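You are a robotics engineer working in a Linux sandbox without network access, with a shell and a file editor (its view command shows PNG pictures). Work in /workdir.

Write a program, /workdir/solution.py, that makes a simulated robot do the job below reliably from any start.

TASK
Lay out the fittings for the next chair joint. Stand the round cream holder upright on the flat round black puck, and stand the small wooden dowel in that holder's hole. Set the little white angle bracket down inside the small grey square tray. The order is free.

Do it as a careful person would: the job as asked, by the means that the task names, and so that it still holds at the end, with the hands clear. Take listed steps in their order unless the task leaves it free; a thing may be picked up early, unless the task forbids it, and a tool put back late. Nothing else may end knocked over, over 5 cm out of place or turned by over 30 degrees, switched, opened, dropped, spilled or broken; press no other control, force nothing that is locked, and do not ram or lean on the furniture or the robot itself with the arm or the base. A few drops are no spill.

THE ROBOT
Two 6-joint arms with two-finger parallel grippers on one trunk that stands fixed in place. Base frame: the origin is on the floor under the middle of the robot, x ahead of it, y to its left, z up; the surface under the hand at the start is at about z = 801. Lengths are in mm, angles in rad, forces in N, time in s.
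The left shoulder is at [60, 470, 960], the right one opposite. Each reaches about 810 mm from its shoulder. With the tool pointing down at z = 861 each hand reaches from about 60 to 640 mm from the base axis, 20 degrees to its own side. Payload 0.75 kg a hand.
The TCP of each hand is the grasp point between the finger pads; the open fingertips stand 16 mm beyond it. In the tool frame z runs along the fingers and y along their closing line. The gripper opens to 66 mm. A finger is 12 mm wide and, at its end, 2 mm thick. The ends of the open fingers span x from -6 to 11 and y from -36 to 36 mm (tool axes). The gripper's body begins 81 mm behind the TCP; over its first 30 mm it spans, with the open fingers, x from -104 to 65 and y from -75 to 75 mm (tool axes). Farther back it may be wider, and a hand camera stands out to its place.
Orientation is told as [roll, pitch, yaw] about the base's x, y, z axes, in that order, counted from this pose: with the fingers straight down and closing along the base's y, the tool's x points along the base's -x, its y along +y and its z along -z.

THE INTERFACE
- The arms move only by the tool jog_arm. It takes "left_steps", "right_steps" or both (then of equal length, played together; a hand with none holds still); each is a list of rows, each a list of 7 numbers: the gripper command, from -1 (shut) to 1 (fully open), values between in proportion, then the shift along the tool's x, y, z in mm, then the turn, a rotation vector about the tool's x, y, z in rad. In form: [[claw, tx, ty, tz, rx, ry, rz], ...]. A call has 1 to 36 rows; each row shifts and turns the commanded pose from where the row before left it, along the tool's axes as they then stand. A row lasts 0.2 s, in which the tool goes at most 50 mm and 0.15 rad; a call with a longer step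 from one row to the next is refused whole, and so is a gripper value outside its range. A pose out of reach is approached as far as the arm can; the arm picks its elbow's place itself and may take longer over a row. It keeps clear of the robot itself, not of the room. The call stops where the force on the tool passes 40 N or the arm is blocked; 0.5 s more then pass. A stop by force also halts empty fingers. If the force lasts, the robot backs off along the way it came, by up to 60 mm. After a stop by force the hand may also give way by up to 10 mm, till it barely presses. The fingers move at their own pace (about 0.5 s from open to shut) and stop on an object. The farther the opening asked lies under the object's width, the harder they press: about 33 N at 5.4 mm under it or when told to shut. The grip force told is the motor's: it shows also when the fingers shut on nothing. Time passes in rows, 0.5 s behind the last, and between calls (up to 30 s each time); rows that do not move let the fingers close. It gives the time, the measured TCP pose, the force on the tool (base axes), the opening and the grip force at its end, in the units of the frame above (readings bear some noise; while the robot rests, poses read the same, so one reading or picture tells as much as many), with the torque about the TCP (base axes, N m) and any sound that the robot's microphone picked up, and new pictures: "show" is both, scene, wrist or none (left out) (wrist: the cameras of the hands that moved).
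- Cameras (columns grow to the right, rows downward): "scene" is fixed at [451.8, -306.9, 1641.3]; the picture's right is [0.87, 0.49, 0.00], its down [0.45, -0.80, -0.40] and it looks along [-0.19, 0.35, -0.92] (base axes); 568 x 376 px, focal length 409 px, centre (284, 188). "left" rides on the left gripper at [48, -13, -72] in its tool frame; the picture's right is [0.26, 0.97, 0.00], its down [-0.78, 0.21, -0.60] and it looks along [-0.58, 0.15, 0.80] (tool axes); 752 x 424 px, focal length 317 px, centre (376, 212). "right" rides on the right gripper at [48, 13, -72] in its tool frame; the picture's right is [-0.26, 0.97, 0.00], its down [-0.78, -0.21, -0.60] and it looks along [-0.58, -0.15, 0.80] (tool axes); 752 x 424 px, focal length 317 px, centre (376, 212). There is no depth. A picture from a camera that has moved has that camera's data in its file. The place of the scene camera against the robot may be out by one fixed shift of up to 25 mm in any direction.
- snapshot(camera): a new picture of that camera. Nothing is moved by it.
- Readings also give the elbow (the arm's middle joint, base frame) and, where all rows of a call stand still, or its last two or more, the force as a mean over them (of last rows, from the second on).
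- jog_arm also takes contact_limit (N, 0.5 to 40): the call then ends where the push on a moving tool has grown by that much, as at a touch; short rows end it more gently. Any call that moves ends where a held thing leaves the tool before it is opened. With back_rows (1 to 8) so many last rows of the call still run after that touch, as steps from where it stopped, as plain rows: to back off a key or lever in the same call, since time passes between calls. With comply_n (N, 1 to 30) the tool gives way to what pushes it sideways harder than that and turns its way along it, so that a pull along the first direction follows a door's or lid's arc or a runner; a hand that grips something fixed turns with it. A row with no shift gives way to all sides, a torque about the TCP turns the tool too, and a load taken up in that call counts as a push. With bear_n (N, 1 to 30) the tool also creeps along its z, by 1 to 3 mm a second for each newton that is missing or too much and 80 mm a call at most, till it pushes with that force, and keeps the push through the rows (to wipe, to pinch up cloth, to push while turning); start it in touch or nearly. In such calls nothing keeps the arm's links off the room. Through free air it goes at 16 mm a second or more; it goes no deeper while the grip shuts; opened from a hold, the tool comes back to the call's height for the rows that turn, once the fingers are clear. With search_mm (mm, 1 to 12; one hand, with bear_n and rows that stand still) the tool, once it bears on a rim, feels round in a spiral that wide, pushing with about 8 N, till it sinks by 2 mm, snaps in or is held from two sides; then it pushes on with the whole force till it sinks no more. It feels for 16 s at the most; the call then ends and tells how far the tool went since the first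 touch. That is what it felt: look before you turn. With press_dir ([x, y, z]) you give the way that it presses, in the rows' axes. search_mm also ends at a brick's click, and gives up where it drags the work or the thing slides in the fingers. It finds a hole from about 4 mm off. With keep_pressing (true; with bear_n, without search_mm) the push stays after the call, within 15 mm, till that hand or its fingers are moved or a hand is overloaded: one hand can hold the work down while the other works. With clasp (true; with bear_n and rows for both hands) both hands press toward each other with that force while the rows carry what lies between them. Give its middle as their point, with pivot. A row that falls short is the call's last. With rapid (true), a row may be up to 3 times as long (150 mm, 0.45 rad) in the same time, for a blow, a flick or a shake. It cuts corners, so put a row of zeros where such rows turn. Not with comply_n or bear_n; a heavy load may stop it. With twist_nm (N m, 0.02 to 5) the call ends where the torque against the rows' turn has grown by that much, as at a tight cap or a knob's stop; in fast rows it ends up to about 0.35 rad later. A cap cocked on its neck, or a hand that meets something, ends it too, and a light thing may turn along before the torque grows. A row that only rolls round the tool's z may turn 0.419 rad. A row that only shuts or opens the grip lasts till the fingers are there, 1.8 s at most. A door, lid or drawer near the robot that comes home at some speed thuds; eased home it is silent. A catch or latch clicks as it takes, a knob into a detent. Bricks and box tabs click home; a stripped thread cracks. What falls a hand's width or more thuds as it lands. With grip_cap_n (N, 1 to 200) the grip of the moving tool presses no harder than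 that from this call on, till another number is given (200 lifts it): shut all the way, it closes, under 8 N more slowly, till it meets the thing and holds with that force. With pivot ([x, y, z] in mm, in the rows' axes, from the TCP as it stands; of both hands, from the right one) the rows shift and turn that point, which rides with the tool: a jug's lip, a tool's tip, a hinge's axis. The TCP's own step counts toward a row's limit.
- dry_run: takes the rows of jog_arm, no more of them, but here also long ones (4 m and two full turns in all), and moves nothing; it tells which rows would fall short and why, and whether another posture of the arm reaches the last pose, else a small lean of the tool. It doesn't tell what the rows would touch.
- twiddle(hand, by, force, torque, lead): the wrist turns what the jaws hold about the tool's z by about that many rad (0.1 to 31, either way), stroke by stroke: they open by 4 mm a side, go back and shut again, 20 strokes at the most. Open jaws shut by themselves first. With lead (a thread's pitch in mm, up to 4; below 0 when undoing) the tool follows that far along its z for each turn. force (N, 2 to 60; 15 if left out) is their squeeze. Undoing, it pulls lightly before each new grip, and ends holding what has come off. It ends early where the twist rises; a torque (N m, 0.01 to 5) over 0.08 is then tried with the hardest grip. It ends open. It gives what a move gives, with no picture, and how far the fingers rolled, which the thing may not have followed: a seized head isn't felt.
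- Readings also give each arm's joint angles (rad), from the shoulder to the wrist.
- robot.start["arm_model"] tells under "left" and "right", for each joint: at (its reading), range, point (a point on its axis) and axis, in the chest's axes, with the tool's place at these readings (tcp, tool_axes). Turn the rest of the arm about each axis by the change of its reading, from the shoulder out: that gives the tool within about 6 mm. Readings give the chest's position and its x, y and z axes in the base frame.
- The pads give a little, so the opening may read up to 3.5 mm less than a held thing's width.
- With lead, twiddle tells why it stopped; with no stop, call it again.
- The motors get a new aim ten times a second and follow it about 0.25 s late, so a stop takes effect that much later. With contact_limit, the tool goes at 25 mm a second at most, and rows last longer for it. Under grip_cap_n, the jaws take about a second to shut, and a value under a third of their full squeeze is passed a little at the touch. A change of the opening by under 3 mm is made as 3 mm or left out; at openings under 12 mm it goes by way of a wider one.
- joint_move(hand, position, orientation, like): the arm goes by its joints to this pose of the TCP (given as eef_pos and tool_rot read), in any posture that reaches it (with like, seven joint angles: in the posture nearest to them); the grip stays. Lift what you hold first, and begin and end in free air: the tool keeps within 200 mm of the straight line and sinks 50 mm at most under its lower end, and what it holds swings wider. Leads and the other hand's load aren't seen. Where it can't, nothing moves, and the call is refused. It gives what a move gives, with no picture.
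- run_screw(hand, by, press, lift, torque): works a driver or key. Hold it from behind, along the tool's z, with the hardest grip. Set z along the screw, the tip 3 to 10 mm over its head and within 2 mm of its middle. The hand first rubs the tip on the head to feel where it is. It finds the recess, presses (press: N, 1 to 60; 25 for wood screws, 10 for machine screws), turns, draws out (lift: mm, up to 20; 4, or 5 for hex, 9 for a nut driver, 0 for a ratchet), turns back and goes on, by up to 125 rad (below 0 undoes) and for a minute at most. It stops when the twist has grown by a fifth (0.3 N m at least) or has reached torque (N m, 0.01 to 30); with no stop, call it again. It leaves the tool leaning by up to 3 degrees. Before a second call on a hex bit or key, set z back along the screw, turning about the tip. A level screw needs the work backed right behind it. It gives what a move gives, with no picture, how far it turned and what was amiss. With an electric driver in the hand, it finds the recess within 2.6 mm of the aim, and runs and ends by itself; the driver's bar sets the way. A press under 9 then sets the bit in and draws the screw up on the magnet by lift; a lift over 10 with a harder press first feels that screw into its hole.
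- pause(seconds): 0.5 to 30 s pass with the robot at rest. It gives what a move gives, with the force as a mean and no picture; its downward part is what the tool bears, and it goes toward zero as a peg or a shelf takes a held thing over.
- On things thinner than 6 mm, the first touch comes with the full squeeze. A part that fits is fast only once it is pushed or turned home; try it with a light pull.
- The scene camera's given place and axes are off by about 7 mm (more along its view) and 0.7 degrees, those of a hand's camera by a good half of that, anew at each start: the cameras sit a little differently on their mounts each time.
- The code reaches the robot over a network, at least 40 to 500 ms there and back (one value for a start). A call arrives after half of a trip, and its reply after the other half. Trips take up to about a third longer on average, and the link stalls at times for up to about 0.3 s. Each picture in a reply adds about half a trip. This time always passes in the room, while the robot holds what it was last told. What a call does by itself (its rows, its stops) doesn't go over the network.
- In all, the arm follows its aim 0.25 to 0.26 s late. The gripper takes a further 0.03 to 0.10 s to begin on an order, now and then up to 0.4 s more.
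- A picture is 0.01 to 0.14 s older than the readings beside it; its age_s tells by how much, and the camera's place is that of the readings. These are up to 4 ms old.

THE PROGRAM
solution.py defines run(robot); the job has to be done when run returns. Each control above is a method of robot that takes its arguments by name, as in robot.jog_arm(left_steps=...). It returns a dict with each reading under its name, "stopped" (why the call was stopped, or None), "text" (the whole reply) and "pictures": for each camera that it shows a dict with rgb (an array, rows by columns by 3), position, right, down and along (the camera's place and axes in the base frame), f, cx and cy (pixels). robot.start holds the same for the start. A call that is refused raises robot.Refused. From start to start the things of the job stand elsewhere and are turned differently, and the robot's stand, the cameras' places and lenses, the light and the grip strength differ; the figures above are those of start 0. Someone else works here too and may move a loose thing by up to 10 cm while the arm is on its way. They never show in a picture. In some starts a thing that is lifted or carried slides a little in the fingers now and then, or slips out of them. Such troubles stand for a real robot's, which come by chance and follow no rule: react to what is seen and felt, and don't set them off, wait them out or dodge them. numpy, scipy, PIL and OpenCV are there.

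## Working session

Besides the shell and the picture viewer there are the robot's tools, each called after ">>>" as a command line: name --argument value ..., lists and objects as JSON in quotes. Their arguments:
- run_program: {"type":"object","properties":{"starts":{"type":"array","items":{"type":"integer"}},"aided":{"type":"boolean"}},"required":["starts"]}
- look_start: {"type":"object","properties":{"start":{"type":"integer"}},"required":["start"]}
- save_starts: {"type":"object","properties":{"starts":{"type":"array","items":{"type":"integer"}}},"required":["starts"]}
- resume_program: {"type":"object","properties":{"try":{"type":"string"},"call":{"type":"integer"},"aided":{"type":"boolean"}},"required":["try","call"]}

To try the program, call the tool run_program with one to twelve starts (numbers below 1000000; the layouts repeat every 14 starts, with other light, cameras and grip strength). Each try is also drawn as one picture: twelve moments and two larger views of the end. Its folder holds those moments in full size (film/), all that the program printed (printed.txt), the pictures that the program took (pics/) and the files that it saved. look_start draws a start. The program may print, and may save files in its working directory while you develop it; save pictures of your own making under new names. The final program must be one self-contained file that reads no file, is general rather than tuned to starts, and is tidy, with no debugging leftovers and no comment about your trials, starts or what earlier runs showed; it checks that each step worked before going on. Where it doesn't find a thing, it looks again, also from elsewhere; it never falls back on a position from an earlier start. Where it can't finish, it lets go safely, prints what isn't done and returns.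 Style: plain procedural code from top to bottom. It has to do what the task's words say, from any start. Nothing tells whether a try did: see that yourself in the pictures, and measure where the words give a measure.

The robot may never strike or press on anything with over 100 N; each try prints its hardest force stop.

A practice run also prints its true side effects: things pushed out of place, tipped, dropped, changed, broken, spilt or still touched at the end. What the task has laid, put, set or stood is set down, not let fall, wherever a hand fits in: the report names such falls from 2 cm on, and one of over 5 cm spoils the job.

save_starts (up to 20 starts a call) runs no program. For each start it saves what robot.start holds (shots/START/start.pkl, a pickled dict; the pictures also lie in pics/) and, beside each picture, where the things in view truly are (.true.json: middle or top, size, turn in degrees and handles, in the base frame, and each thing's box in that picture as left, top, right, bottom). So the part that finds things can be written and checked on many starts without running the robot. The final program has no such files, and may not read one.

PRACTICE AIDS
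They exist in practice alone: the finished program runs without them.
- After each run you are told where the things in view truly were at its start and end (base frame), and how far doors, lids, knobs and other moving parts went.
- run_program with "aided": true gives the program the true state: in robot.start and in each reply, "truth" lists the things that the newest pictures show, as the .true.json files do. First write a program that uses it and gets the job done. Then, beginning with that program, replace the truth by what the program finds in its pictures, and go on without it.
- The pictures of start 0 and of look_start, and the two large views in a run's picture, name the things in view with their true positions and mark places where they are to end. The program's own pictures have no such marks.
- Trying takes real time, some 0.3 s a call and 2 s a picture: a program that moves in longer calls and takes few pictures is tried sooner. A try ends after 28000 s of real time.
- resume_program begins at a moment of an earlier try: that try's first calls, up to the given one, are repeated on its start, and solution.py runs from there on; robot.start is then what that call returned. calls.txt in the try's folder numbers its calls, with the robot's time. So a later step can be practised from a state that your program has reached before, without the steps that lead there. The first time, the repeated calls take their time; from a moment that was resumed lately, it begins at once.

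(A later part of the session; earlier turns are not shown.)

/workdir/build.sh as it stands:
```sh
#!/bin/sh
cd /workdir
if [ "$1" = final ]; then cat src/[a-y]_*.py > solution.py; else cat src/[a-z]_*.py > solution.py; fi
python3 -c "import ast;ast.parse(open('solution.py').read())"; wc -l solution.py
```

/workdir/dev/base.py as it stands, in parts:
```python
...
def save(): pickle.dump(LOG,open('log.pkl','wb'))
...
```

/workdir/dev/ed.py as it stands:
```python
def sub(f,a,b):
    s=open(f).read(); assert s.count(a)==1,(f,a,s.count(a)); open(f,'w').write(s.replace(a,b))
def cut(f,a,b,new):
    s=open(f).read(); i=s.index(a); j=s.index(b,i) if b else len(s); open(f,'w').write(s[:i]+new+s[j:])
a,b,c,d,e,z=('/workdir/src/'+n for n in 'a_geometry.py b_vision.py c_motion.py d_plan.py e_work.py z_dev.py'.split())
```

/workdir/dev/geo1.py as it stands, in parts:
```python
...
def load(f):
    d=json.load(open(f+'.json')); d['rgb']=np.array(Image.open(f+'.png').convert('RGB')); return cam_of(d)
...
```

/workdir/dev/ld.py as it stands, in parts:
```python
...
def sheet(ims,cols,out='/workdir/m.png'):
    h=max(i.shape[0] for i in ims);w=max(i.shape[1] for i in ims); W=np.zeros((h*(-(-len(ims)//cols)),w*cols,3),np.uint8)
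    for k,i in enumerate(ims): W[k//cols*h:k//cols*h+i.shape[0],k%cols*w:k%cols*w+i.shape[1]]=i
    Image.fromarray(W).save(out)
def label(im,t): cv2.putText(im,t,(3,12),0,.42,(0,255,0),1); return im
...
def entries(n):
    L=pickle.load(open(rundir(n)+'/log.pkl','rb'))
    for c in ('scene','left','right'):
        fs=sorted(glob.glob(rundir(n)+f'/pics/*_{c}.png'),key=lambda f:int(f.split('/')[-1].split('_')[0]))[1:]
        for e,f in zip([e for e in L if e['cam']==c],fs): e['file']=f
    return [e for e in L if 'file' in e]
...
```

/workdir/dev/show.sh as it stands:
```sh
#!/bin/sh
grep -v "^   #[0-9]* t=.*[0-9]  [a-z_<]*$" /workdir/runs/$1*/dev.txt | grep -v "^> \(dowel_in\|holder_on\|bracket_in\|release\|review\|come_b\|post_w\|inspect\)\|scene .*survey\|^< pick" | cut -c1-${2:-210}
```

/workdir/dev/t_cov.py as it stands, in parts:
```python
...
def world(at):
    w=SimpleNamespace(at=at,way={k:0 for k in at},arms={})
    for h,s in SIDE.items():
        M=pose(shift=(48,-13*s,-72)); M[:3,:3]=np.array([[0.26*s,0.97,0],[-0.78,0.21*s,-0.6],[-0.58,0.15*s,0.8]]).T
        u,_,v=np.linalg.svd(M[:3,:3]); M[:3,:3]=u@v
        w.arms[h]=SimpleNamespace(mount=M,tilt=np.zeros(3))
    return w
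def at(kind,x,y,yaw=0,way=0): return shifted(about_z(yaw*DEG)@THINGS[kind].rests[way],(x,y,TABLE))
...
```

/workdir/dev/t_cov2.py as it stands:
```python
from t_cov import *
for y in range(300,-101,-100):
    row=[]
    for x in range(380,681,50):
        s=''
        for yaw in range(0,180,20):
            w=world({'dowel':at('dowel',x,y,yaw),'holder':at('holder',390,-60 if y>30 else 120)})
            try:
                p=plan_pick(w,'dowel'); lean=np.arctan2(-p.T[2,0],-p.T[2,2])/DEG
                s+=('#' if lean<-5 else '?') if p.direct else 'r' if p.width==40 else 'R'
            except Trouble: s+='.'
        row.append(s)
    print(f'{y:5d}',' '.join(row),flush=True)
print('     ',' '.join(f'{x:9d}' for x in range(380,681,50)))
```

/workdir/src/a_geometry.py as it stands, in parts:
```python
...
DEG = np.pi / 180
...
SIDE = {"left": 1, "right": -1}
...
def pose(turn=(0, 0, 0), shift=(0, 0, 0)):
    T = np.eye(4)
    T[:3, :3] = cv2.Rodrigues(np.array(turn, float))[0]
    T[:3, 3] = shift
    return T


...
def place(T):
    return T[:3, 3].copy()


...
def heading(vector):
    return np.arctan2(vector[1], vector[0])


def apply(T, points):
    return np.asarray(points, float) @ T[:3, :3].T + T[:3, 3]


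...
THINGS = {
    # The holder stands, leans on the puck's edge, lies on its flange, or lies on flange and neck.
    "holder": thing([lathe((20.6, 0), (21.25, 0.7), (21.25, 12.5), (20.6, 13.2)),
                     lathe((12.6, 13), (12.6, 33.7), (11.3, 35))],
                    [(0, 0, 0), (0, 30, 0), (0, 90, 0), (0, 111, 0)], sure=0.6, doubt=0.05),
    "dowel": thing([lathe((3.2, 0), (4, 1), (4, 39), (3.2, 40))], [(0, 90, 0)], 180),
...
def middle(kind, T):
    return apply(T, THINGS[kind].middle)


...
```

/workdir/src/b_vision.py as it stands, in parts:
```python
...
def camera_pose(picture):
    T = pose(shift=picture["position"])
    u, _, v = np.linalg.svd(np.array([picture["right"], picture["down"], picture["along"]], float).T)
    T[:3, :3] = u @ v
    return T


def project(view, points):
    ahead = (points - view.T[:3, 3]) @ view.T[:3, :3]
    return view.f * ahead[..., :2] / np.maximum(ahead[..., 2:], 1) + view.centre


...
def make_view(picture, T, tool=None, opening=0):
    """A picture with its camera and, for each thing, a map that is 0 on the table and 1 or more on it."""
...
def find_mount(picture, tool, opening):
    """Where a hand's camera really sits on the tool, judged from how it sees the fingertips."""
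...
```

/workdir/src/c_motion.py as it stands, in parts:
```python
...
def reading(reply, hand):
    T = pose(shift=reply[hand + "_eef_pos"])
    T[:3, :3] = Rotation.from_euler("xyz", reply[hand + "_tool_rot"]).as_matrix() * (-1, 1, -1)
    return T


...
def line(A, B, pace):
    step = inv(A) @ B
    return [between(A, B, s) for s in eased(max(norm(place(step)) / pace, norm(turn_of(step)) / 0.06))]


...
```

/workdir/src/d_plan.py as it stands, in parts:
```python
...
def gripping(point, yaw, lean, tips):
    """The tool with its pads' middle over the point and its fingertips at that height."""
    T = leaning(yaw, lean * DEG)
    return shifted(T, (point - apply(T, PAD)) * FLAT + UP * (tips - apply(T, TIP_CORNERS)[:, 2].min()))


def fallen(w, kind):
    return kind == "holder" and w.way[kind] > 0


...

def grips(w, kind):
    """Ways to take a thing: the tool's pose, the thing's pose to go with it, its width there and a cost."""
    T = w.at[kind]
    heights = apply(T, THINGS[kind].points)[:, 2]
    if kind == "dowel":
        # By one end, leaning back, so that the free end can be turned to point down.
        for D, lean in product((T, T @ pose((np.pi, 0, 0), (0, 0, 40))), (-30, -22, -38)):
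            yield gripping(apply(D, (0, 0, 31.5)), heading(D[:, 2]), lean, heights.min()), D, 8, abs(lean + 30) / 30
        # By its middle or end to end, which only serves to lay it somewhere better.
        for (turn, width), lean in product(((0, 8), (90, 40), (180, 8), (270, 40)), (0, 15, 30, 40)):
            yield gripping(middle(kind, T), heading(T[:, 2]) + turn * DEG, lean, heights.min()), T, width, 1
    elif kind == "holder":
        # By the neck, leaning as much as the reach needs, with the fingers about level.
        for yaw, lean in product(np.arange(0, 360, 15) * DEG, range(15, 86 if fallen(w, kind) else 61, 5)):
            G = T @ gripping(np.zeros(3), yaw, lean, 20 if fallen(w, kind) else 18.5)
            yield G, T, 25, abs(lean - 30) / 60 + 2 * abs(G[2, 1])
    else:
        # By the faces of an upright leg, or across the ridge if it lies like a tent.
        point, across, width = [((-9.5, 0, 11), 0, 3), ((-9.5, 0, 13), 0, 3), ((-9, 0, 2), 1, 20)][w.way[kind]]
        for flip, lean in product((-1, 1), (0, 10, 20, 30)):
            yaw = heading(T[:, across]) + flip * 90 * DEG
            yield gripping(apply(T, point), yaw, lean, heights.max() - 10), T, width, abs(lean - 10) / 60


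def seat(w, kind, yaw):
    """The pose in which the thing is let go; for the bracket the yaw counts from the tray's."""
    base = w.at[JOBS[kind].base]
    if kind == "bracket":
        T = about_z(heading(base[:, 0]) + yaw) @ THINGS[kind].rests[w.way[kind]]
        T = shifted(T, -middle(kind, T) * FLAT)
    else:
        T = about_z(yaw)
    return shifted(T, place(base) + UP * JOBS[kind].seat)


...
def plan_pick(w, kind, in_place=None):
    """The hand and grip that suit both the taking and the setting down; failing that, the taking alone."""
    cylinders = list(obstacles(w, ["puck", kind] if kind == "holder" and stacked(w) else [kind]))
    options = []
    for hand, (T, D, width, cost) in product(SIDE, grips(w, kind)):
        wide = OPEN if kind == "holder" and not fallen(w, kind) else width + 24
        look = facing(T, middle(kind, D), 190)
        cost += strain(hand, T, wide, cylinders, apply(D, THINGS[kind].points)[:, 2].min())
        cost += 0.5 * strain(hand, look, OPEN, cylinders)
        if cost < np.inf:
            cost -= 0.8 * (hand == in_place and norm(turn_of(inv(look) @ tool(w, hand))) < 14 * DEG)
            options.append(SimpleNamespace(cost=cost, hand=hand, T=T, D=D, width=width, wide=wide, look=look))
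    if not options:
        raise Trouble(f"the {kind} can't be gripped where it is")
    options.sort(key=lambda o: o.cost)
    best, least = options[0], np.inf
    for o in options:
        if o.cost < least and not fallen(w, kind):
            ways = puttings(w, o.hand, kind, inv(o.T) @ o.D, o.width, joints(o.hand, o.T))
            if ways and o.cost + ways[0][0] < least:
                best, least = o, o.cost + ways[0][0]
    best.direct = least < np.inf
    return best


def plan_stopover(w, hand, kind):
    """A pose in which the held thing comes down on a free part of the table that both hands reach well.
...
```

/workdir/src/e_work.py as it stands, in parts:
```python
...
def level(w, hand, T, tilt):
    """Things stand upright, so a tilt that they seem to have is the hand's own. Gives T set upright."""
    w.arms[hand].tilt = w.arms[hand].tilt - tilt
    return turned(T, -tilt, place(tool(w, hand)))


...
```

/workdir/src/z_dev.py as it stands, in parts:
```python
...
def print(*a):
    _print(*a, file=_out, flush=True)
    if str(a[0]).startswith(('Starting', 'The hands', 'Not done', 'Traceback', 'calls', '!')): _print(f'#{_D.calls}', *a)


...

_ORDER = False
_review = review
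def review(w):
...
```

```bash
cd /workdir && dev/show.sh 031_start49 260 | sed -n '/pick bracket/,/afresh/p' | head -60; grep -n "#25[0-9]\|#26[0-3]" runs/031_start49/dev.txt | cut -c1-200
```

```text
> pick bracket
  find #248 right holder 0.0s NONE without_others<approach<pick
  find #248 right tray 0.4s NONE without_others<approach<pick
  find #248 right bracket 1.7s 0.95 way 0 [ 369.7 -193.2  795.1] tilt [-2.   0.7  0. ] true [ 357. -186.  812.] err [ 12.7  -7.2 -16.9] spot<approach<pick
  fit #251 bracket 0.98 | [-1.7 -1.9 -1.1][ 1.1 -0.4  0.6] refine<pick<do_one
       bracket [ 369.4 -191.2  794.3] true [ 357. -186.  812.] err [ 12.4  -5.2 -17.7]
  fit #254 bracket 0.94 | [-1.5  0.8  0.7][ 0.2 -0.2  0. ] refine<pick<do_one
       bracket [ 367.4 -191.6  795.2] true [ 357. -186.  812.] err [ 10.4  -5.6 -16.8]
   #261 lower [ 372.  -183.2  813.6] 2.0/12.4 2.4/10.7 2.2/8.5 1.8/8.0 0.7/7.5 1.9/7.3 2.8/7.3 F [1.8, -1.3, 10.9] pick<do_one
Starting afresh: the fingers don't get down to the bracket.
> pick bracket
  find #284 right holder 0.0s NONE without_others<approach<pick
  find #284 right tray 0.5s 0.75 way 0 [ 436.8 -148.5  792.8] tilt [ 0.1 -0.3  0. ] true [ 417. -141.  809.] err [ 19.8  -7.5 -16.2] without_others<approach<pick
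  find #284 right bracket 2.0s 0.95 way 0 [ 368.4 -192.7  797.8] tilt [-1.6  0.9  0. ] true [ 357. -186.  812.] err [ 11.4  -6.7 -14.2] spot<approach<pick
  fit #287 bracket 0.98 | [-0.6 -2.  -3.4][ 0.7 -0.6  0.6] refine<pick<do_one
       bracket [ 369.6 -191.6  794.8] true [ 357. -186.  812.] err [ 12.6  -5.6 -17.2]
  fit #290 bracket 0.92 | [-1.8  0.6  0.4][ 0.1 -0.3 -0. ] refine<pick<do_one
       bracket [ 367.1 -191.9  795.2] true [ 357. -186.  812.] err [ 10.1  -5.9 -16.8]
   #296 lower [ 371.7 -183.5  813.6] 3.5/11.0 3.9/8.3 1.2/8.3 0.8/7.3 2.5/7.5 3.0/7.3 F [4.1, 4.3, 11.0] pick<do_one
Starting afresh: the fingers don't get down to the bracket.
> pick bracket
  find #319 right holder 0.0s NONE without_others<approach<pick
  find #319 right tray 0.5s NONE without_others<approach<pick
  find #319 right bracket 2.1s 0.95 way 0 [ 370.  -194.3  795.2] tilt [-1.9  0.6  0. ] true [ 357. -187.  812.] err [ 13.   -7.3 -16.8] spot<approach<pick
  fit #323 bracket 0.98 | [-2.  -2.1 -1.1][ 1.  -0.4  0.7] refine<pick<do_one
       bracket [ 369.2 -192.6  794.2] true [ 357. -187.  812.] err [ 12.2  -5.6 -17.8]
  fit #326 bracket 0.97 | [-1.4  0.9  0.7][ 0.1  0.  -0.3] refine<pick<do_one
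       bracket [ 367.4 -192.7  795.1] true [ 357. -187.  812.] err [ 10.4  -5.7 -16.9]
   #335 lower [ 372.2 -184.4  813.4] 2.1/14.8 2.3/13.6 2.3/11.7 0.8/12.1 1.1/10.8 1.0/9.6 1.8/8.5 2.1/7.7 2.1/7.5 F [5.8, 7.3, 11.6] pick<do_one
Starting afresh: the fingers don't get down to the bracket.
242:   #250 t=744 r  1 p [ 349.2 -169.9  861.5] F [-2.7 -2.6  3.9] w 27.1  set_opening<pick<do_one
243:  fit #251 bracket 0.98 | [-1.7 -1.9 -1.1][ 1.1 -0.4  0.6] refine<pick<do_one
245:   #252 t=747 r 10 p [ 369.7 -182.9  827.5] F [0.8 0.  6.2] w 27.1  move<pick<do_one
246:   #253 t=748 r  1 p [ 369.6 -183.1  827.3] F [-0.9  0.7  5.6] w 27.1  set_opening<pick<do_one
247:  fit #254 bracket 0.94 | [-1.5  0.8  0.7][ 0.2 -0.2  0. ] refine<pick<do_one
249:   #261 lower [ 372.  -183.2  813.6] 2.0/12.4 2.4/10.7 2.2/8.5 1.8/8.0 0.7/7.5 1.9/7.3 2.8/7.3 F [1.8, -1.3, 10.9] pick<do_one
251:   #262 t=758 r  1 p [ 374.5 -182.8  821.2] F [-2.1 -3.2 -0.4] w 36.1  set_opening<let_go
252:   #263 t=760 r  5 p [ 372.5 -182.8  850.2] F [  0.5  -0.6 -10.1] w 36.1  move<let_go
```

```bash
cd /workdir && head -2 runs/031_start49/dev.txt; grep -h "fit #0 fingers" runs/01[5-9]*/dev.txt runs/020*/dev.txt | awk '{print $4}' | sort | uniq -c;  grep -h "fit #0 fingers" runs/01[5-9]*/dev.txt runs/020*/dev.txt | sed 's/.*| \[//; s/\]\[/ /; s/\].*//' | python3 -c "
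import sys,numpy as np
a=np.array([l.split() for l in sys.stdin],float); print(a.mean(0).round(1),a.std(0).round(1),a.min(0),a.max(0))"; ls runs/031_start49/o_000*; python3 - <<'E'
from PIL import Image
import glob
fs=sorted(glob.glob('/workdir/runs/031_start49/o_000*'))
W=Image.new('RGB',(1000,500))
for i,f in enumerate(fs[:2]): W.paste(Image.open(f),(500*i,0))
W.save('/workdir/m.png')
E
```

```text
  fit #0 fingers 0.87 | [ 5.6 -2.  -6.6][ 0.1  0.1 -0.1] find_mount
  fit #0 fingers 0.78 | [  5.5   2.5 -11.4][ 0.1  0.  -0.3] find_mount
      1 0.63
      1 0.76
      2 0.78
      2 0.80
      1 0.82
      1 0.83
      2 0.84
      4 0.87
      2 0.88
      3 0.89
      8 0.90
      1 0.91
      1 0.92
      1 0.93
      8 0.94
      3 0.95
      8 0.96
     15 0.97
     13 0.98
     18 0.99
      1 1.00
[-0.8  0.5  1.3  0.  -0.  -0. ] [3.5 2.5 4.  0.1 0.1 0.2] [-10.   -5.6  -8.   -0.3  -0.4  -0.4] [7.5 6.8 9.7 0.3 0.2 0.5]
runs/031_start49/o_000_001.png
runs/031_start49/o_000_002.png
```

View /workdir/m.png

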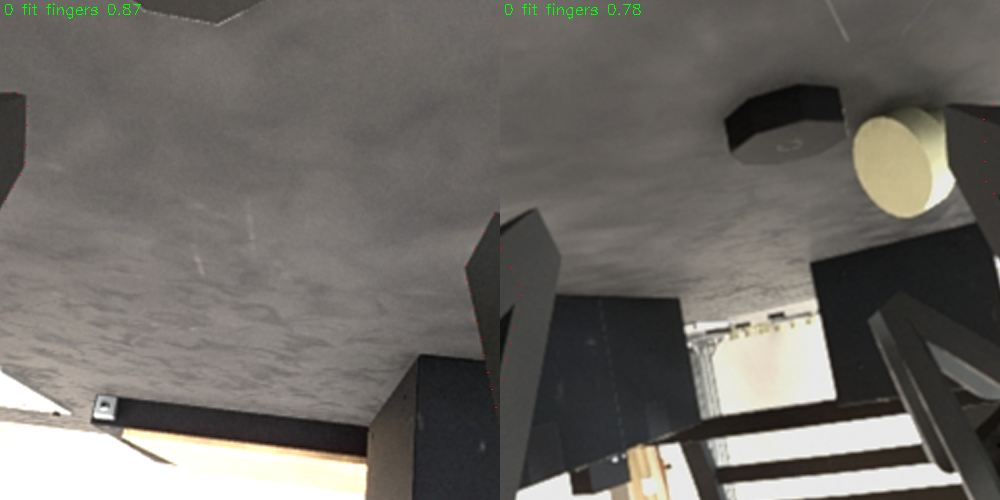

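```bash
cd /workdir && head -2 runs/020_start49/dev.txt;  head -2 runs/020_start46/dev.txt; grep  "fit #0 fingers 0.[67]" runs/01[5-9]*/dev.txt runs/020*/dev.txt; grep -c "don't get down" runs/01[5-9]*/dev.txt runs/020*/dev.txt | grep -v ":0"; grep -h "lower.*pick" runs/01[5-9]*/dev.txt | sed 's/ F \[.*//' | awk '{print $NF}' | cut -d/ -f2 | sort -n | awk '{printf "%s ",$1}'
```

```text
  fit #0 fingers 0.90 | [ 5.9 -2.  -6.5][ 0.1 -0.  -0.1] find_mount
  fit #0 fingers 0.97 | [-1.1  2.5  6. ][ 0.  -0.1 -0.2] find_mount
  fit #0 fingers 0.78 | [-1.7 -2.8  0.9][-0.   0.1  0.1] find_mount
  fit #0 fingers 0.82 | [ 1.5 -3.5 -2. ][-0.  -0.1  0.1] find_mount
runs/017_start25/dev.txt:  fit #0 fingers 0.78 | [0.9 1.1 2.6][ 0.1 -0.1 -0.4] find_mount
runs/017_start29/dev.txt:  fit #0 fingers 0.76 | [-10.    6.8   7. ][-0.1 -0.2  0.1] find_mount
runs/018_start35/dev.txt:  fit #0 fingers 0.63 | [-3.5  2.6  6.2][ 0. -0.  0.] find_mount
runs/020_start46/dev.txt:  fit #0 fingers 0.78 | [-1.7 -2.8  0.9][-0.   0.1  0.1] find_mount
-3.9 -2.8 -2.4 -2.4 -2.4 -2.2 -2.2 -2.0 -1.9 -1.8 -1.6 -1.5 -1.4 -1.4 -1.4 -1.3 -1.3 -1.3 -1.3 -1.2 -1.1 -1.1 -1.0 -1.0 -0.9 -0.9 -0.9 -0.9 -0.8 -0.8 -0.8 -0.7 -0.7 -0.7 -0.7 -0.7 -0.7 -0.7 -0.6 -0.6 -0.6 -0.5 -0.5 -0.5 -0.5 -0.4 -0.4 -0.4 -0.3 -0.3 -0.3 -0.3 -0.3 -0.2 -0.2 -0.2 -0.2 -0.2 -0.1 -0.1 -0.1 -0.1 -0.0 0.0 0.0 0.0 0.1 0.1 0.1 0.1 0.1 0.1 0.1 0.2 0.2 0.2 0.2 0.3 0.3 0.4 0.4 0.4 0.5 0.5 0.5 0.5 0.5 0.5 0.6 0.6 0.6 0.6 0.6 0.7 0.7 0.7 0.7 0.7 0.8 0.8 1.7 3.6 4.3 4.4 4.8 4.8 4.9 5.2 5.3 5.3 5.4 5.4 5.4 5.4 5.5 5.6 5.6 5.7 5.8 5.9 6.0 6.0 6.0 6.1 6.1 6.1 6.1 6.2 6.2 6.3 6.3 6.5 6.5 6.5 6.5 6.5 6.6 6.7 6.7 6.8 6.9 7.0 7.0 7.2 7.3 7.3 7.3 7.3 7.4 7.5 7.6 7.7 7.8 7.8 
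```

```bash
cd /workdir/dev && cat > t_mount.py <<'E'
from ld import *
import os
for d in sorted(glob.glob('/workdir/runs/01[5-9]_*')+glob.glob('/workdir/runs/020_*')):
    n=os.path.basename(d)
    try: L=entries(n)
    except Exception as x: continue
    out=[]
    for h in SIDE:
        es=[e for e in L if e['cam']==h and e['opening']>63]
        if not es: continue
        M0=es[0]['arms'][h]['mount']; D=[]
        for e in es[:12]:
            j=json.load(open(e['file'].replace('.png','.json'))); j['rgb']=np.array(Image.open(e['file']).convert('RGB'))
            j.setdefault('cx',e['centre'][0]+.5); j.setdefault('cy',e['centre'][1]+.5)
            M=find_mount(j,reading(e['reply'],h),e['opening'])
            D.append(place(M)-place(M0))
        D=np.array(D); m=np.median(D,0); out.append(f"{h[0]} n{len(D):2d} med {m.round(1)} bad {(norm(D-m,axis=1)>3).sum()}")
    print(n,' | '.join(out),flush=True)
E
time python3 t_mount.py
```

```text
015_start10 l n 8 med [-1.   1.4  2.8] bad 8 | r n11 med [ 0.1 -0.   0.1] bad 5
015_start11 l n 5 med [ 0.   0.  -0.1] bad 2 | r n12 med [-2.3 -3.4  6.7] bad 5
015_start12 l n 6 med [-0.   0.1  0. ] bad 1 | r n 6 med [-2.1 -3.3  6.6] bad 2
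015_start13 l n11 med [0.1 0.3 0.1] bad 4 | r n12 med [0.1 0.1 0. ] bad 0
015_start14 l n 6 med [ 0.  -0.   0.2] bad 1 | r n12 med [-2.1  0.1  4. ] bad 12
015_start15 l n10 med [-0.   0.1 -0.2] bad 0 | r n12 med [ 0.1  0.2 -0. ] bad 4
015_start16 l n 4 med [ 0.1  0.1 -0.1] bad 0 | r n12 med [-2.1 -3.3  6.6] bad 5
015_start17 l n12 med [ 0.  -0.1 -0. ] bad 1 | r n12 med [-2.2 -3.2  6.7] bad 1
015_start18 l n 9 med [ 0.1  0.  -0.1] bad 2 | r n12 med [-0.  -0.1 -0. ] bad 5
015_start7 l n10 med [-0.1 -0.2 -0. ] bad 0 | r n12 med [-0.  -0.2  0.1] bad 5
015_start8 l n 7 med [ 0.1  0.2 -0. ] bad 2 | r n12 med [ 0.   0.1 -0.1] bad 2
015_start9 l n 8 med [-0.   0.2 -0.2] bad 1 | r n 9 med [-5.6 -0.4 16.4] bad 4
016_start12 l n12 med [-0.  0. -0.] bad 0 | r n12 med [-0.  -0.1 -0.1] bad 5
016_start13 l n12 med [ 0.2  0.2 -0. ] bad 0 | r n12 med [0.1 0.1 0.1] bad 5
016_start19 l n 9 med [ 0.1 -0.2 -0. ] bad 1 | r n10 med [-0.  -0.1  0.1] bad 4
016_start20 l n 5 med [0.1 0.1 0.1] bad 0 | r n12 med [ 0.1 -0.1 -0. ] bad 1
016_start21 l n12 med [ 0.   0.1 -0.1] bad 1 | r n11 med [ 0.  -0.1  0. ] bad 3
016_start22 l n 6 med [ 0.1  0.1 -0. ] bad 2 | r n12 med [ 0.  -0.1  0. ] bad 4
017_start12 l n 7 med [-0.1  0.1  0.1] bad 2 | r n12 med [-1.  -1.6  3.1] bad 12
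017_start20 l n 5 med [ 0.1  0.1 -0. ] bad 0 | r n12 med [ 0.1 -0.1 -0. ] bad 1
017_start21 l n 9 med [ 0.   0.1 -0.1] bad 0 | r n11 med [-0.  -0.1  0.1] bad 4
017_start23 l n 8 med [ 0.1  0.1 -0. ] bad 0 | r n11 med [-0.  -0.1  0.1] bad 5
017_start24 l n 9 med [-0.1  0.1  0. ] bad 4 | r n11 med [-0.   0.   0.1] bad 4
017_start25 l n 6 med [0.  0.1 0.1] bad 2 | r n12 med [-0.9 -0.5  3.1] bad 12
017_start26 l n 7 med [-0.  -0.2  0. ] bad 2 | r n12 med [-0.2 -0.2  0.1] bad 5
017_start27 l n 8 med [-0.1 -0.1  0.1] bad 3 | r n12 med [ 0.  -0.1 -0.1] bad 4
017_start28 l n 7 med [ 0.1 -0.  -0.1] bad 1 | r n12 med [-0.1 -0.1  0. ] bad 0
017_start29 l n 9 med [ 0.   0.1 -0.1] bad 2 | r n12 med [0.  0.1 0.3] bad 4
017_start30 l n 5 med [ 0.1  0.1 -0.1] bad 0 | r n12 med [0. 0. 0.] bad 1
017_start31 l n 7 med [ 0.   0.1 -0. ] bad 0 | r n12 med [-3.1 -0.3  8.5] bad 12
018_start32 l n12 med [ 0.1  0.  -0.1] bad 1 | r n12 med [-4.8  1.9  9. ] bad 5
018_start33 l n12 med [-0.  -0.   0.3] bad 0 | r n12 med [-5.7 -0.4 16.6] bad 5
018_start34 l n10 med [-0.   0.1  0.2] bad 2 | r n12 med [ 0.   0.  -0.1] bad 2
018_start35 l n12 med [-0.   0.1 -0.1] bad 3 | r n11 med [-0. -0. -0.] bad 5
018_start36 l n 9 med [-0.  -0.1 -0.1] bad 0 | r n12 med [ 0.  -0.   0.2] bad 5
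018_start37 l n12 med [ 0.  -0.  -0.1] bad 0
019_start38 l n12 med [-0.6  0.1  2.8] bad 6 | r n 8 med [-1.8 -0.2  5.2] bad 5
019_start39 l n 6 med [-0.   0.1 -0. ] bad 2 | r n12 med [ 0.1 -0.1 -0.1] bad 2
019_start40 l n 7 med [ 0.  -0.1  0. ] bad 1 | r n12 med [-2.3 -1.9  6.7] bad 6
019_start42 l n12 med [ 0.   0.1 -0. ] bad 1 | r n12 med [0.1 0.  0. ] bad 0
019_start45 l n 6 med [-0.   0.1  0. ] bad 2 | r n12 med [-2.2 -0.5  6.6] bad 7
019_start47 l n 9 med [-0.  -0.1  0. ] bad 3 | r n10 med [ 0.1 -0.  -0. ] bad 2
020_start41 l n12 med [ 0.1  0.  -0.1] bad 0 | r n12 med [-2.1  0.1  5.4] bad 12
020_start43 l n12 med [ 0.2  0.  -0.3] bad 0 | r n12 med [0.1 0.  0.1] bad 3
020_start44 l n12 med [ 0.1 -0.  -0.1] bad 2 | r n12 med [ 0.1 -0.1  0.3] bad 0
020_start46 l n12 med [ 0.1  0.1 -0.1] bad 1 | r n12 med [ 0.1 -0.2 -0. ] bad 2
020_start48 l n12 med [-0.   0.1 -0.1] bad 0 | r n12 med [-0.1  0.   0.2] bad 0
020_start49 l n12 med [ 0.1 -0.1 -0. ] bad 0 | r n12 med [-0.1 -0.1  0.1] bad 5
real	1m33.845s
user	1m21.913s
sys	0m12.568s
```

```bash
cd /workdir/dev && python3 - <<'E'
s=open('t_mount.py').read()
s=s.replace("es[:12]","es").replace("and e['opening']>63]","and e['opening']>63 and e['tool'][2,2]<-0.9]")
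s=s.replace("""bad {(norm(D-m,axis=1)>3).sum()}")""","""agree {(norm(D,axis=1)<1).sum()}"+(' <<<<' if norm(m)>1 else ''))""")
open('t_mount.py','w').write(s)
E
time python3 t_mount.py | awk '{n++} /<<<</{print} END{print n}'
```

```text
016_start19 r n 3 med [-1.6 -2.7  5.5] agree 1 <<<<
48
real	1m34.200s
user	1m22.640s
sys	0m12.987s
```

```bash
cd /workdir/dev && python3 - <<'E'
from ed import *
cut(d,'def grips(','def seat(','''def grips(w, kind):
    """Ways to take a thing: the tool's pose, the thing's pose to go with it, its width there, a cost,
    and whether it may go straight to its seat in that grip."""
    T = w.at[kind]
    heights = apply(T, THINGS[kind].points)[:, 2]
    if kind == "dowel":
        # By one end, leaning back, so that the free end can be turned to point down.
        for D, lean in product((T, T @ pose((np.pi, 0, 0), (0, 0, 40))), (-30, -22, -38)):
            G = gripping(apply(D, (0, 0, 31.5)), heading(D[:, 2]), lean, heights.min())
            yield G, D, 8, abs(lean + 30) / 30, True
        # By its middle or end to end, to lay it somewhere better.
        for (turn, width), lean in product(((0, 8), (90, 40), (180, 8), (270, 40)), (0, 15, 30, 40)):
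            yield gripping(middle(kind, T), heading(T[:, 2]) + turn * DEG, lean, heights.min()), T, width, 1, False
    elif kind == "holder":
        # By the neck, leaning as much as the reach needs, with the fingers about level.
        upright = not fallen(w, kind)
        for yaw, lean in product(np.arange(0, 360, 15) * DEG, range(15, 61 if upright else 86, 5)):
            G = T @ gripping(np.zeros(3), yaw, lean, 18.5 if upright else 20)
            yield G, T, 25, abs(lean - 30) / 60 + 2 * abs(G[2, 1]), upright
    else:
        # By the faces of an upright leg, or across the ridge if it lies like a tent.
        point, across, width = [((-9.5, 0, 11), 0, 3), ((-9.5, 0, 13), 0, 3), ((-9, 0, 2), 1, 20)][w.way[kind]]
        for flip, lean in product((-1, 1), (0, 10, 20, 30)):
            G = gripping(apply(T, point), heading(T[:, across]) + flip * 90 * DEG, lean, heights.max() - 10)
            yield G, T, width, abs(lean - 10) / 60, True


''')
sub(d,"for hand, (T, D, width, cost) in product(SIDE, grips(w, kind)):","for hand, (T, D, width, cost, direct) in product(SIDE, grips(w, kind)):")
sub(d,'''            options.append(SimpleNamespace(cost=cost, hand=hand, T=T, D=D, width=width, wide=wide, look=look))
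''','''            options.append(SimpleNamespace(cost=cost, hand=hand, T=T, D=D, width=width, wide=wide, look=look,
                                           direct=direct))
''')
sub(d,"        if o.cost < least and not fallen(w, kind):","        if o.direct and o.cost < least:")
E
time python3 t_cov2.py; cat > t_cov3.py <<'E'
from t_cov import *
def code(w,kind):
    try:
        p=plan_pick(w,kind)
        if p.direct: return '#'
        w.arms[p.hand].grip=inv(p.T)@p.D; w.arms[p.hand].taken=p.T; w.arms[p.hand].width=p.width
        try: plan_stopover(w,p.hand,kind); return 'r'
        except Trouble: return 'x'
    except Trouble: return '.'
print('puck place (holder at 390,60)')
for y in range(200,-201,-50):
    print(f'{y:5d}',' '.join(code(world({'holder':at('holder',390,60),'puck':at('puck',x,y)}),'holder') for x in range(480,741,20)),flush=True)
print('holder place (puck 570,0)')
for y in range(240,-201,-60):
    print(f'{y:5d}',' '.join(code(world({'holder':at('holder',x,y),'puck':at('puck',570,0 if abs(x-570)>80 or abs(y)>80 else 130)}),'holder') for x in range(200,621,30)),flush=True)
print('holder place for dowel')
for y in range(240,-201,-60):
    print(f'{y:5d}',' '.join(code(world({'holder':at('holder',x,y),'dowel':at('dowel',400,150 if abs(x-400)>80 or abs(y-150)>80 else 30,30)}),'dowel') for x in range(200,621,30)),flush=True)
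print('bracket place')
for y in range(0,-411,-80):
    print(f'{y:5d}',' '.join(''.join(code(world({'bracket':at('bracket',x,y,yaw),'tray':at('tray',420,-130 if abs(x-420)>70 or abs(y+130)>70 else -20,20)}),'bracket') for yaw in range(0,180,30)) for x in range(200,621,60)),flush=True)
print('tray place')
for y in range(80,-361,-80):
    print(f'{y:5d}',' '.join(''.join(code(world({'tray':at('tray',x,y,yaw),'bracket':at('bracket',360,-200 if abs(x-360)>70 or abs(y+200)>70 else -80,20)}),'bracket') for yaw in range(0,90,30)) for x in range(260,621,50)),flush=True)
E
time python3 t_cov3.py
```

```text
  300 ######### ######### ######### #######rr #####rrrR ####rrrr. ###..rr..
  200 ######### ######### #######r# ######### ###r##### ###rr#### ##.rrr.#R
  100 ######### #######R# #######R# ###r###R# ##rr###R# #rrrr#### ...r...##
    0 ######### ######### #######r# ##R####R# .#R#rr#R# ......... .........
 -100 ######### ##R###### ##R###### ##R###r## ##R###rr# #####rrrr .##...r..
            380       430       480       530       580       630       680
puck place (holder at 390,60)
  200 # # # # # # # # # # # # # #
  150 # # # # # # # # # # # # # #
  100 # # # # # # # # # # # # # r
   50 # # # # # # # # # # # # r r
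    0 # # # # # # # # # # r r r r
  -50 # # # # # # # # # # # # r r
 -100 # # # # # # # # # # # # # r
 -150 # # # # # # # # # # # # # #
 -200 # # # # # # # # # # # # # #
holder place (puck 570,0)
  240 # # # # # # # # # # # # # # #
  180 # # # # # # # # # # # # # # #
  120 # # # # # # # # # # # # # # #
   60 # # # # # # # # # # # # # # #
    0 # # # # # # # # # # # # # # #
  -60 # # # # # # # # # # # # # # r
 -120 # # # # # # # # # # # # # # #
 -180 # # # # # # # # # # # # # # #
holder place for dowel
  240 # # # # # # # # # # # # # # #
  180 # # # # # # # # # # # # # # #
  120 # # # # # # # # # # # # # # #
   60 # # # # # # # # # # # # # # #
    0 # # # # # # # # # # # # # # #
  -60 # # # # # # # # # # # # # # #
 -120 # # # # # # # # # # # # # # #
 -180 # # # # # # # # # # # # # # #
bracket place
    0 ###### ###### ###### ###### ##r### #rr### .rr.## ......
  -80 ###### ###### ###### ###### ###### ###### #..### ...###
 -160 ###### ###### ###### ###### ###### ###### #.#### ..####
 -240 ###### ###### ###### ###### ###### ###### ###### ..####
 -320 #####. #####. ###### ###### ###### ###### ####.. .##...
 -400 ...... ...... ...... ...... ...... ...... ...... ......
tray place
   80 ### ### ### ### ### rrr rrr rrr
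    0 ### ### ### ### ### ### ### rrr
  -80 ### ### ### ### ### ### ### ###
 -160 ### ### ### ### ### ### ### ###
 -240 ### ### ### ### ### ### ### ###
 -320 ### ### ### ### ### ### ### ###
real	0m11.898s
user	0m12.014s
sys	0m0.058s

real	4m51.721s
user	4m51.714s
sys	0m0.084s
```

```bash
cd /workdir/dev && cat > t_moves.py <<'E'
import glob,pickle,os,numpy as np
from types import SimpleNamespace
np.set_printoptions(precision=0,suppress=True)
seen=set();starts=set()
for d in sorted(glob.glob('/workdir/runs/0[01]*')+glob.glob('/workdir/runs/020*')):
    try: L=pickle.load(open(d+'/log.pkl','rb'))
    except Exception as x: continue
    s=d.split('start')[1]; last={}; touched=set()
    for e in L:
        if not isinstance(e,dict) or 'truth' not in e or 'arms' not in e: break
        starts.add(s)
        for a in e['arms'].values():
            if a.get('holds'): touched.add(a['holds'])
        for k,t in (e['truth'] or {}).items():
            c=np.array(t['centre'])
            if k in last and np.linalg.norm(c-last[k][0])>15 and k not in touched and (s,k) not in seen:
                seen.add((s,k)); print(os.path.basename(d),k,last[k][0],'->',c,'d',round(np.linalg.norm(c-last[k][0])),'turn',last[k][1],t.get('turn',t.get('yaw',t.get('turned'))),e['who'],e['call'])
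            last[k]=(c,t.get('turn',t.get('yaw',t.get('turned'))))
print(len(starts))
E
python3 t_moves.py
```

```text
008_start0 holder [322.  64. 819.] -> [298. 146. 819.] d 85 turn -50.0 -51.0 inspect<next_job<run 8
014_start3 holder [309.  88. 819.] -> [385.  24. 819.] d 99 turn 79.0 76.0 approach<pick 11
014_start4 holder [390.  73. 819.] -> [480.  93. 819.] d 92 turn 82.0 80.0 inspect<next_job 8
015_start17 bracket [ 224. -194.  812.] -> [ 229. -277.  812.] d 83 turn -95.0 -134.0 pick 426
015_start7 bracket [ 357. -186.  812.] -> [ 350. -116.  812.] d 70 turn -108.0 -125.0 pick 184
015_start8 bracket [347. -75. 812.] -> [376. -14. 812.] d 68 turn -44.0 -74.0 pick 170
016_start12 bracket [ 357. -174.  812.] -> [ 405. -118.  812.] d 74 turn -90.0 -72.0 pick 426
016_start13 holder [493. -24. 819.] -> [506.  18. 819.] d 44 turn -106.0 -108.0 survey<next_job 127
016_start21 holder [446. 120. 819.] -> [467. 133. 819.] d 25 turn 9.0 -35.0 survey<next_job 131
017_start20 bracket [340. -90. 812.] -> [ 267. -149.  812.] d 94 turn -76.0 -44.0 inspect<next_job 8
018_start32 dowel [430. 150. 805.] -> [282.   5. 805.] d 207 turn -90.0 127.0 survey<next_job 42
018_start32 holder [389.  74. 819.] -> [595. 150. 819.] d 220 turn 81.0 20.0 survey<next_job 177
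018_start32 bracket [ 504. -198.  812.] -> [ 473. -255.  812.] d 65 turn -146.0 178.0 pick 420
018_start33 dowel [380. 150. 805.] -> [395. 145. 805.] d 16 turn -90.0 -86.0 survey<next_job 44
018_start34 dowel [380. 150. 805.] -> [273.  77. 805.] d 130 turn -90.0 -32.0 survey<next_job 52
018_start35 dowel [380. 150. 805.] -> [404.  93. 805.] d 62 turn -90.0 -86.0 survey<next_job 46
018_start35 holder [446. 121. 819.] -> [478. 130. 819.] d 33 turn 14.0 -40.0 survey<next_job 178
018_start36 dowel [380. 150. 805.] -> [322. 198. 805.] d 75 turn -90.0 -73.0 survey<next_job 43
018_start36 bracket [347. -75. 812.] -> [268. -66. 812.] d 80 turn -44.0 -60.0 pick 283
018_start37 dowel [430. 100. 805.] -> [371.  90. 805.] d 60 turn -90.0 133.0 survey<next_job 42
019_start38 holder [301.  13. 819.] -> [236. -25. 819.] d 75 turn 85.0 82.0 pick<do_job 21
019_start39 bracket [ 324. -216.  812.] -> [ 352. -270.  812.] d 61 turn -2.0 60.0 pick<do_job 195
019_start42 holder [322.  64. 819.] -> [267. 142. 819.] d 95 turn -50.0 -59.0 inspect<review 11
020_start41 holder [493. -25. 819.] -> [542.  67. 833.] d 105 turn -104.0 -115.0 survey<review 153
50
```

```bash
cd /workdir/dev && python3 - <<'E'
from ld import *
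ims=[]
for s in (45,38,24,47):
    p=pickle.load(open(f'/workdir/shots/{s}/start.pkl','rb'))['pictures']['scene']
    v=make_view(p,camera_pose(p)); im=p['rgb'].copy()
    for y in (-430,430,-530):
        U=project(v,np.array([[190,y,801.],[790,y,801]])).astype(int); cv2.line(im,tuple(U[0].tolist()),tuple(U[1].tolist()),(255,0,0) if y<0 else (0,255,0),1)
    ims.append(label(im,str(s)))
sheet(ims,2)
E
```

```text
(no output)
```

View /workdir/m.png

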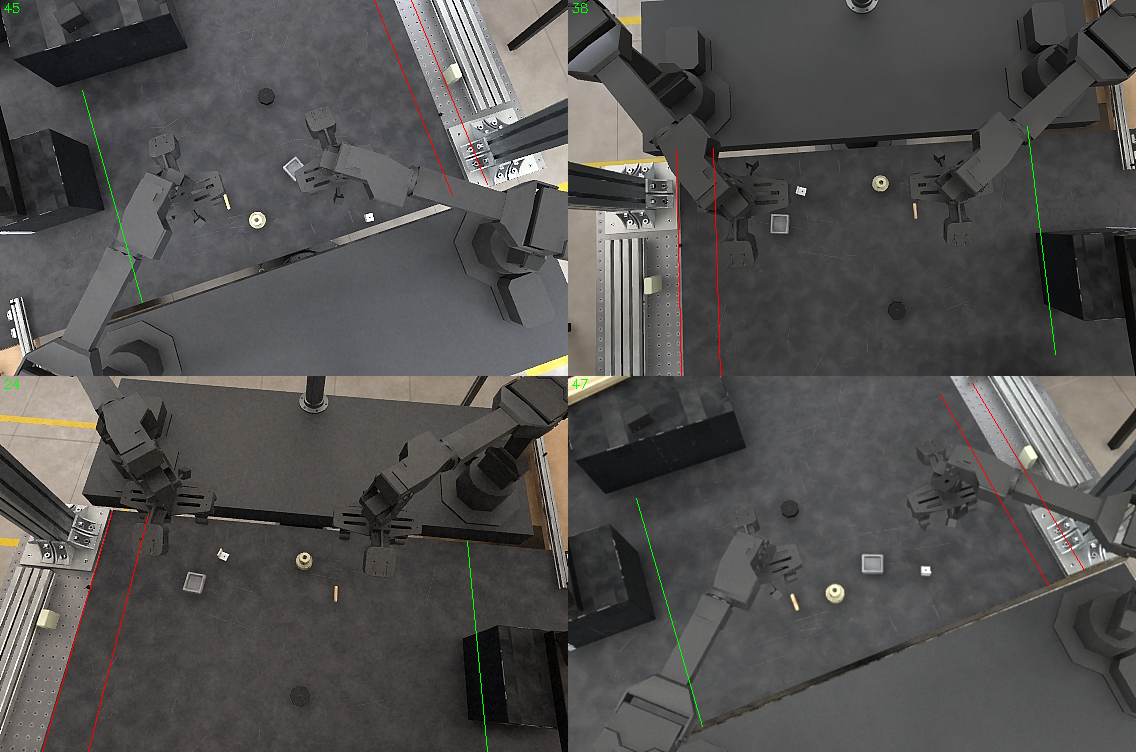

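```bash
cd /workdir/dev && python3 - <<'E'
from ed import *
sub(z,"_ORDER = False\n",'''_STOP = True
_grips = grips
def grips(w, kind):
    for G, D, width, cost, direct in _grips(w, kind):
        if _STOP and w.tries[kind] == 1:
            if kind == 'dowel' and (direct or (width == 40) != (int(abs(w.robot.start['left_eef_pos'][0]) * 10) % 3 > 0)): continue
            direct = False
        yield G, D, width, cost, direct


_ORDER = False
''')
E
cd ..; ./build.sh
```

```text
1472 solution.py
```

>>> run_program --starts '[50,51,52,53]' --aided true

```text
start 50: the program ran to its end; ended at 844 s after 426 calls; force stops 0; side effects: none; picture: runs/032_start50/film.png
truly, at the start (base frame, mm): dowel holder 1 middle [421.0, 15.0, 819.0], turned -4.0 degrees; locating puck middle [588.0, -57.0, 808.0], turned 24.0 degrees; wooden dowel middle [380.0, 150.0, 805.0], turned -90.0 degrees; hole of dowel holder 1 top [421.0, 15.0, 815.0], turned -4.0 degrees; seat bracket middle [347.0, -75.0, 812.0], turned -44.0 degrees; bracket nest top [439.0, -231.0, 806.0], turned 140.0 degrees; bracket tray middle [439.0, -231.0, 809.0], turned 140.0 degrees
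truly, at the end (base frame, mm): dowel holder 1 middle [588.0, -57.0, 833.0], turned -4.0 degrees; locating puck middle [587.0, -57.0, 808.0], turned 24.0 degrees; wooden dowel middle [588.0, -58.0, 849.0], turned -92.0 degrees; hole of dowel holder 1 top [588.0, -57.0, 829.0], turned -4.0 degrees; seat bracket middle [441.0, -230.0, 817.0], turned -131.0 degrees; bracket nest top [439.0, -231.0, 806.0], turned 140.0 degrees; bracket tray middle [439.0, -231.0, 809.0], turned 140.0 degrees
#426 calls 426 cpu 104

start 51: the program ran to its end; ended at 788 s after 417 calls; force stops 0; side effects: none; picture: runs/032_start51/film.png
truly, at the start (base frame, mm): dowel holder 1 middle [354.0, 109.0, 819.0], turned 70.0 degrees; locating puck middle [555.0, 0.0, 808.0], turned 73.0 degrees; wooden dowel middle [430.0, 100.0, 805.0], turned -90.0 degrees; hole of dowel holder 1 top [354.0, 109.0, 815.0], turned 70.0 degrees; seat bracket middle [361.0, -187.0, 812.0], turned -39.0 degrees; bracket nest top [492.0, -124.0, 806.0], turned 94.0 degrees; bracket tray middle [492.0, -124.0, 809.0], turned 94.0 degrees
truly, at the end (base frame, mm): dowel holder 1 middle [557.0, -1.0, 833.0], turned 9.0 degrees; locating puck middle [555.0, 0.0, 808.0], turned 73.0 degrees; wooden dowel middle [558.0, -2.0, 849.0], turned -143.0 degrees; hole of dowel holder 1 top [557.0, -1.0, 829.0], turned 9.0 degrees; seat bracket middle [495.0, -124.0, 817.0], turned -86.0 degrees; bracket nest top [492.0, -124.0, 806.0], turned 94.0 degrees
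#417 calls 417 cpu 139

start 52: the program ran to its end; ended at 810 s after 466 calls; force stops 0; side effects: none; picture: runs/032_start52/film.png
truly, at the start (base frame, mm): dowel holder 1 middle [301.0, 13.0, 819.0], turned 85.0 degrees; locating puck middle [632.0, 30.0, 808.0], turned -34.0 degrees; wooden dowel middle [380.0, 100.0, 805.0], turned -90.0 degrees; hole of dowel holder 1 top [301.0, 13.0, 815.0], turned 85.0 degrees; seat bracket middle [306.0, -198.0, 812.0], turned 72.0 degrees; bracket nest top [389.0, -259.0, 806.0], turned 84.0 degrees; bracket tray middle [389.0, -259.0, 809.0], turned 84.0 degrees
truly, at the end (base frame, mm): dowel holder 1 middle [634.0, 29.0, 833.0], turned 81.0 degrees; locating puck middle [632.0, 30.0, 808.0], turned -34.0 degrees; wooden dowel middle [634.0, 29.0, 849.0], turned 1.0 degrees; hole of dowel holder 1 top [634.0, 29.0, 829.0], turned 81.0 degrees; seat bracket middle [390.0, -260.0, 817.0], turned 84.0 degrees; bracket nest top [389.0, -259.0, 806.0], turned 84.0 degrees; bracket tray middle [389.0, -259.0, 809.0], turned 84.0 degrees
#466 calls 466 cpu 109

start 53: the program ran to its end; ended at 699 s after 410 calls; force stops 0; side effects: none; picture: runs/032_start53/film.png
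truly, at the start (base frame, mm): dowel holder 1 middle [279.0, 2.0, 819.0], turned 77.0 degrees; locating puck middle [531.0, -70.0, 808.0], turned -124.0 degrees; wooden dowel middle [380.0, 100.0, 805.0], turned -90.0 degrees; hole of dowel holder 1 top [279.0, 2.0, 815.0], turned 77.0 degrees; seat bracket middle [324.0, -216.0, 812.0], turned -2.0 degrees; bracket nest top [414.0, -89.0, 806.0], turned -86.0 degrees; bracket tray middle [414.0, -89.0, 809.0], turned -86.0 degrees
truly, at the end (base frame, mm): dowel holder 1 middle [531.0, -71.0, 833.0], turned 79.0 degrees; locating puck middle [531.0, -71.0, 808.0], turned -123.0 degrees; wooden dowel middle [531.0, -72.0, 849.0], turned 163.0 degrees; hole of dowel holder 1 top [531.0, -71.0, 829.0], turned 79.0 degrees; seat bracket middle [415.0, -89.0, 817.0], turned 95.0 degrees; bracket nest top [414.0, -89.0, 806.0], turned -85.0 degrees
#410 calls 410 cpu 96
```

```bash
cd /workdir; for s in 50 51 52 53; do echo == $s; grep -m3 "set_opening<pick" runs/032_start$s/dev.txt | tail -1 | cut -c1-120; grep -B3 -m1 "move<pick.*" runs/032_start$s/dev.txt >/dev/null; grep "lower.*set_down" runs/032_start$s/dev.txt | sed 's/\] .* \([^ ]* [^ ]* [^ ]*\) F/] ... \1 F/'; grep -m1 -A1 "lower.*set_down" runs/032_start$s/dev.txt | tail -1;  grep -A3 "> release" runs/032_start$s/dev.txt | head -3 | cut -c1-120; done; cd dev; sed -i 's/^_STOP = True/_STOP = False/' ../src/z_dev.py; cd ..; awk 'length>120{print FILENAME":"FNR": "length}' src/[a-e]*.py; python3 -m pyflakes --version 2>/dev/null; ./build.sh final; python3 - <<'E'
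import ast,re
src=open('/workdir/solution.py').read()
t=ast.parse(src)
names=[n.name for n in t.body if isinstance(n,(ast.FunctionDef,ast.ClassDef))]+[x.id for n in t.body if isinstance(n,ast.Assign) for tg in n.targets for x in ast.walk(tg) if isinstance(x,ast.Name)]
for n in names:
    c=len(re.findall(r'\b'+n+r'\b',src))
    if c<2: print('unused',n)
for f in t.body:
    if isinstance(f,ast.FunctionDef):
        st={x.id for x in ast.walk(f) if isinstance(x,ast.Name) and isinstance(x.ctx,ast.Store)}|{a.arg for a in f.args.args}
        ld={x.id for x in ast.walk(f) if isinstance(x,ast.Name) and isinstance(x.ctx,ast.Load)}
        if st-ld-{'_'}: print(f.name,'unused locals',st-ld-{'_'})
        if st&set(names): print(f.name,'shadows',st&set(names))
E
```

```text
== 50
   #30 t=65 l  1 p [378.8 147.2 819.1] F [ 0.7 -0.8 -0.8] w 47.0  set_opening<pick<do_one
   #51 lower [333.7  40.  797. ] ... 0.4/20.4 0.4/20.3 0.4/20.3 F [-8.1, 12.8, 10.7] set_down<do_one
   #207 lower [327.7  40.  817.7] ... 0.6/21.2 0.5/21.1 0.6/21.0 F [-3.6, 3.2, 10.1] set_down<do_one
   #340 lower [366.9   4.1 810.5] ... 0.5/18.8 1.2/18.8 1.7/18.7 F [3.4, 4.5, 11.2] set_down<do_one
> release left
> release left
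   #52 t=96 l  1 p [334.3  39.9 818.7] F [-6.5  7.6 -1.1] w 39.0  command<release<set_down
   #53 t=98 l  1 p [334.8  39.2 818.5] F [ 6.1 -8.9  1.8] w 46.1  set_opening<release<set_down
== 51
   #36 t=73 l  1 p [427.4 101.3 819.3] F [-9.9  7.9 -1.2] w 47.2  set_opening<pick<do_one
   #57 lower [370.6  -0.3 798.7] ... 0.3/21.7 0.6/21.0 1.1/20.4 F [3.9, -7.1, 12.3] set_down<do_one
   #198 lower [367.7   0.  817.7] ... 1.1/23.0 1.7/22.2 1.7/22.1 F [-0.8, -2.8, 8.5] set_down<do_one
   #327 lower [366.8   3.9 810.7] ... 1.0/18.5 1.0/18.3 0.9/18.4 F [-2.9, -1.5, 6.1] set_down<do_one
> release left
> release left
   #58 t=99 l  1 p [371.5  -1.  819.2] F [-3.5  7.3 -1.8] w 38.9  command<release<set_down
   #59 t=101 l  1 p [371.2  -0.9 819.3] F [-3.1  4.8 -0.8] w 46.1  set_opening<release<set_down
== 52
   #38 t=68 l  1 p [379.3  94.  816.6] F [-0.5  0.  -1.1] w 46.5  set_opening<pick<do_one
   #62 lower [366.4   0.  797. ] ... 0.6/18.4 0.7/18.4 0.6/18.3 F [2.1, -3.3, 9.5] set_down<do_one
   #249 lower [410.    2.3 817.7] ... 1.4/19.2 1.2/19.1 1.0/19.0 F [14.8, -14.2, 7.7] set_down<do_one
   #378 lower [375.1  -0.7 810.3] ... 0.5/19.7 0.4/19.6 0.2/19.6 F [-7.5, -11.0, 11.1] set_down<do_one
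> release left
> release left
   #63 t=96 l  1 p [366.    0.8 815.5] F [-4.2  7.3 -1.2] w 38.8  command<release<set_down
   #64 t=97 l  1 p [366.1   0.7 815.6] F [-5.1  7.2 -2.1] w 45.8  set_opening<release<set_down
== 53
   #36 t=67 l  1 p [381.9 101.1 819.2] F [-0.6  1.2  0.3] w 47.0  set_opening<pick<do_one
   #59 lower [288.2  76.8 797. ] ... 0.4/22.1 0.1/22.2 0.2/22.2 F [-2.0, 6.8, 12.3] set_down<do_one
   #202 lower [371.1   2.  817.7] ... 1.2/21.7 1.7/21.6 1.7/21.5 F [3.5, -4.3, 7.7] set_down<do_one
   #331 lower [373.9  -3.2 810.4] ... 0.8/27.6 0.8/26.1 1.8/25.9 F [-0.4, 0.2, 4.6] set_down<do_one
> release left
> release left
   #60 t=91 l  1 p [288.2  76.5 819.1] F [-2.6  2.3 -4.1] w 38.9  command<release<set_down
   #61 t=92 l  1 p [288.5  76.5 819.4] F [-2.1  3.1 -1.3] w 45.8  set_opening<release<set_down
src/c_motion.py:202: 122
1259 solution.py
unused run
both_fingers shadows {'opening'}
finger_tips shadows {'opening'}
fingers shadows {'opening'}
hand_points shadows {'opening'}
make_view shadows {'tool', 'opening'}
edge_misfit shadows {'line'}
find_mount shadows {'tool', 'opening'}
plan_pick shadows {'look'}
plan_stopover shadows {'spot'}
search shadows {'spot'}
put shadows {'aside'}
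```

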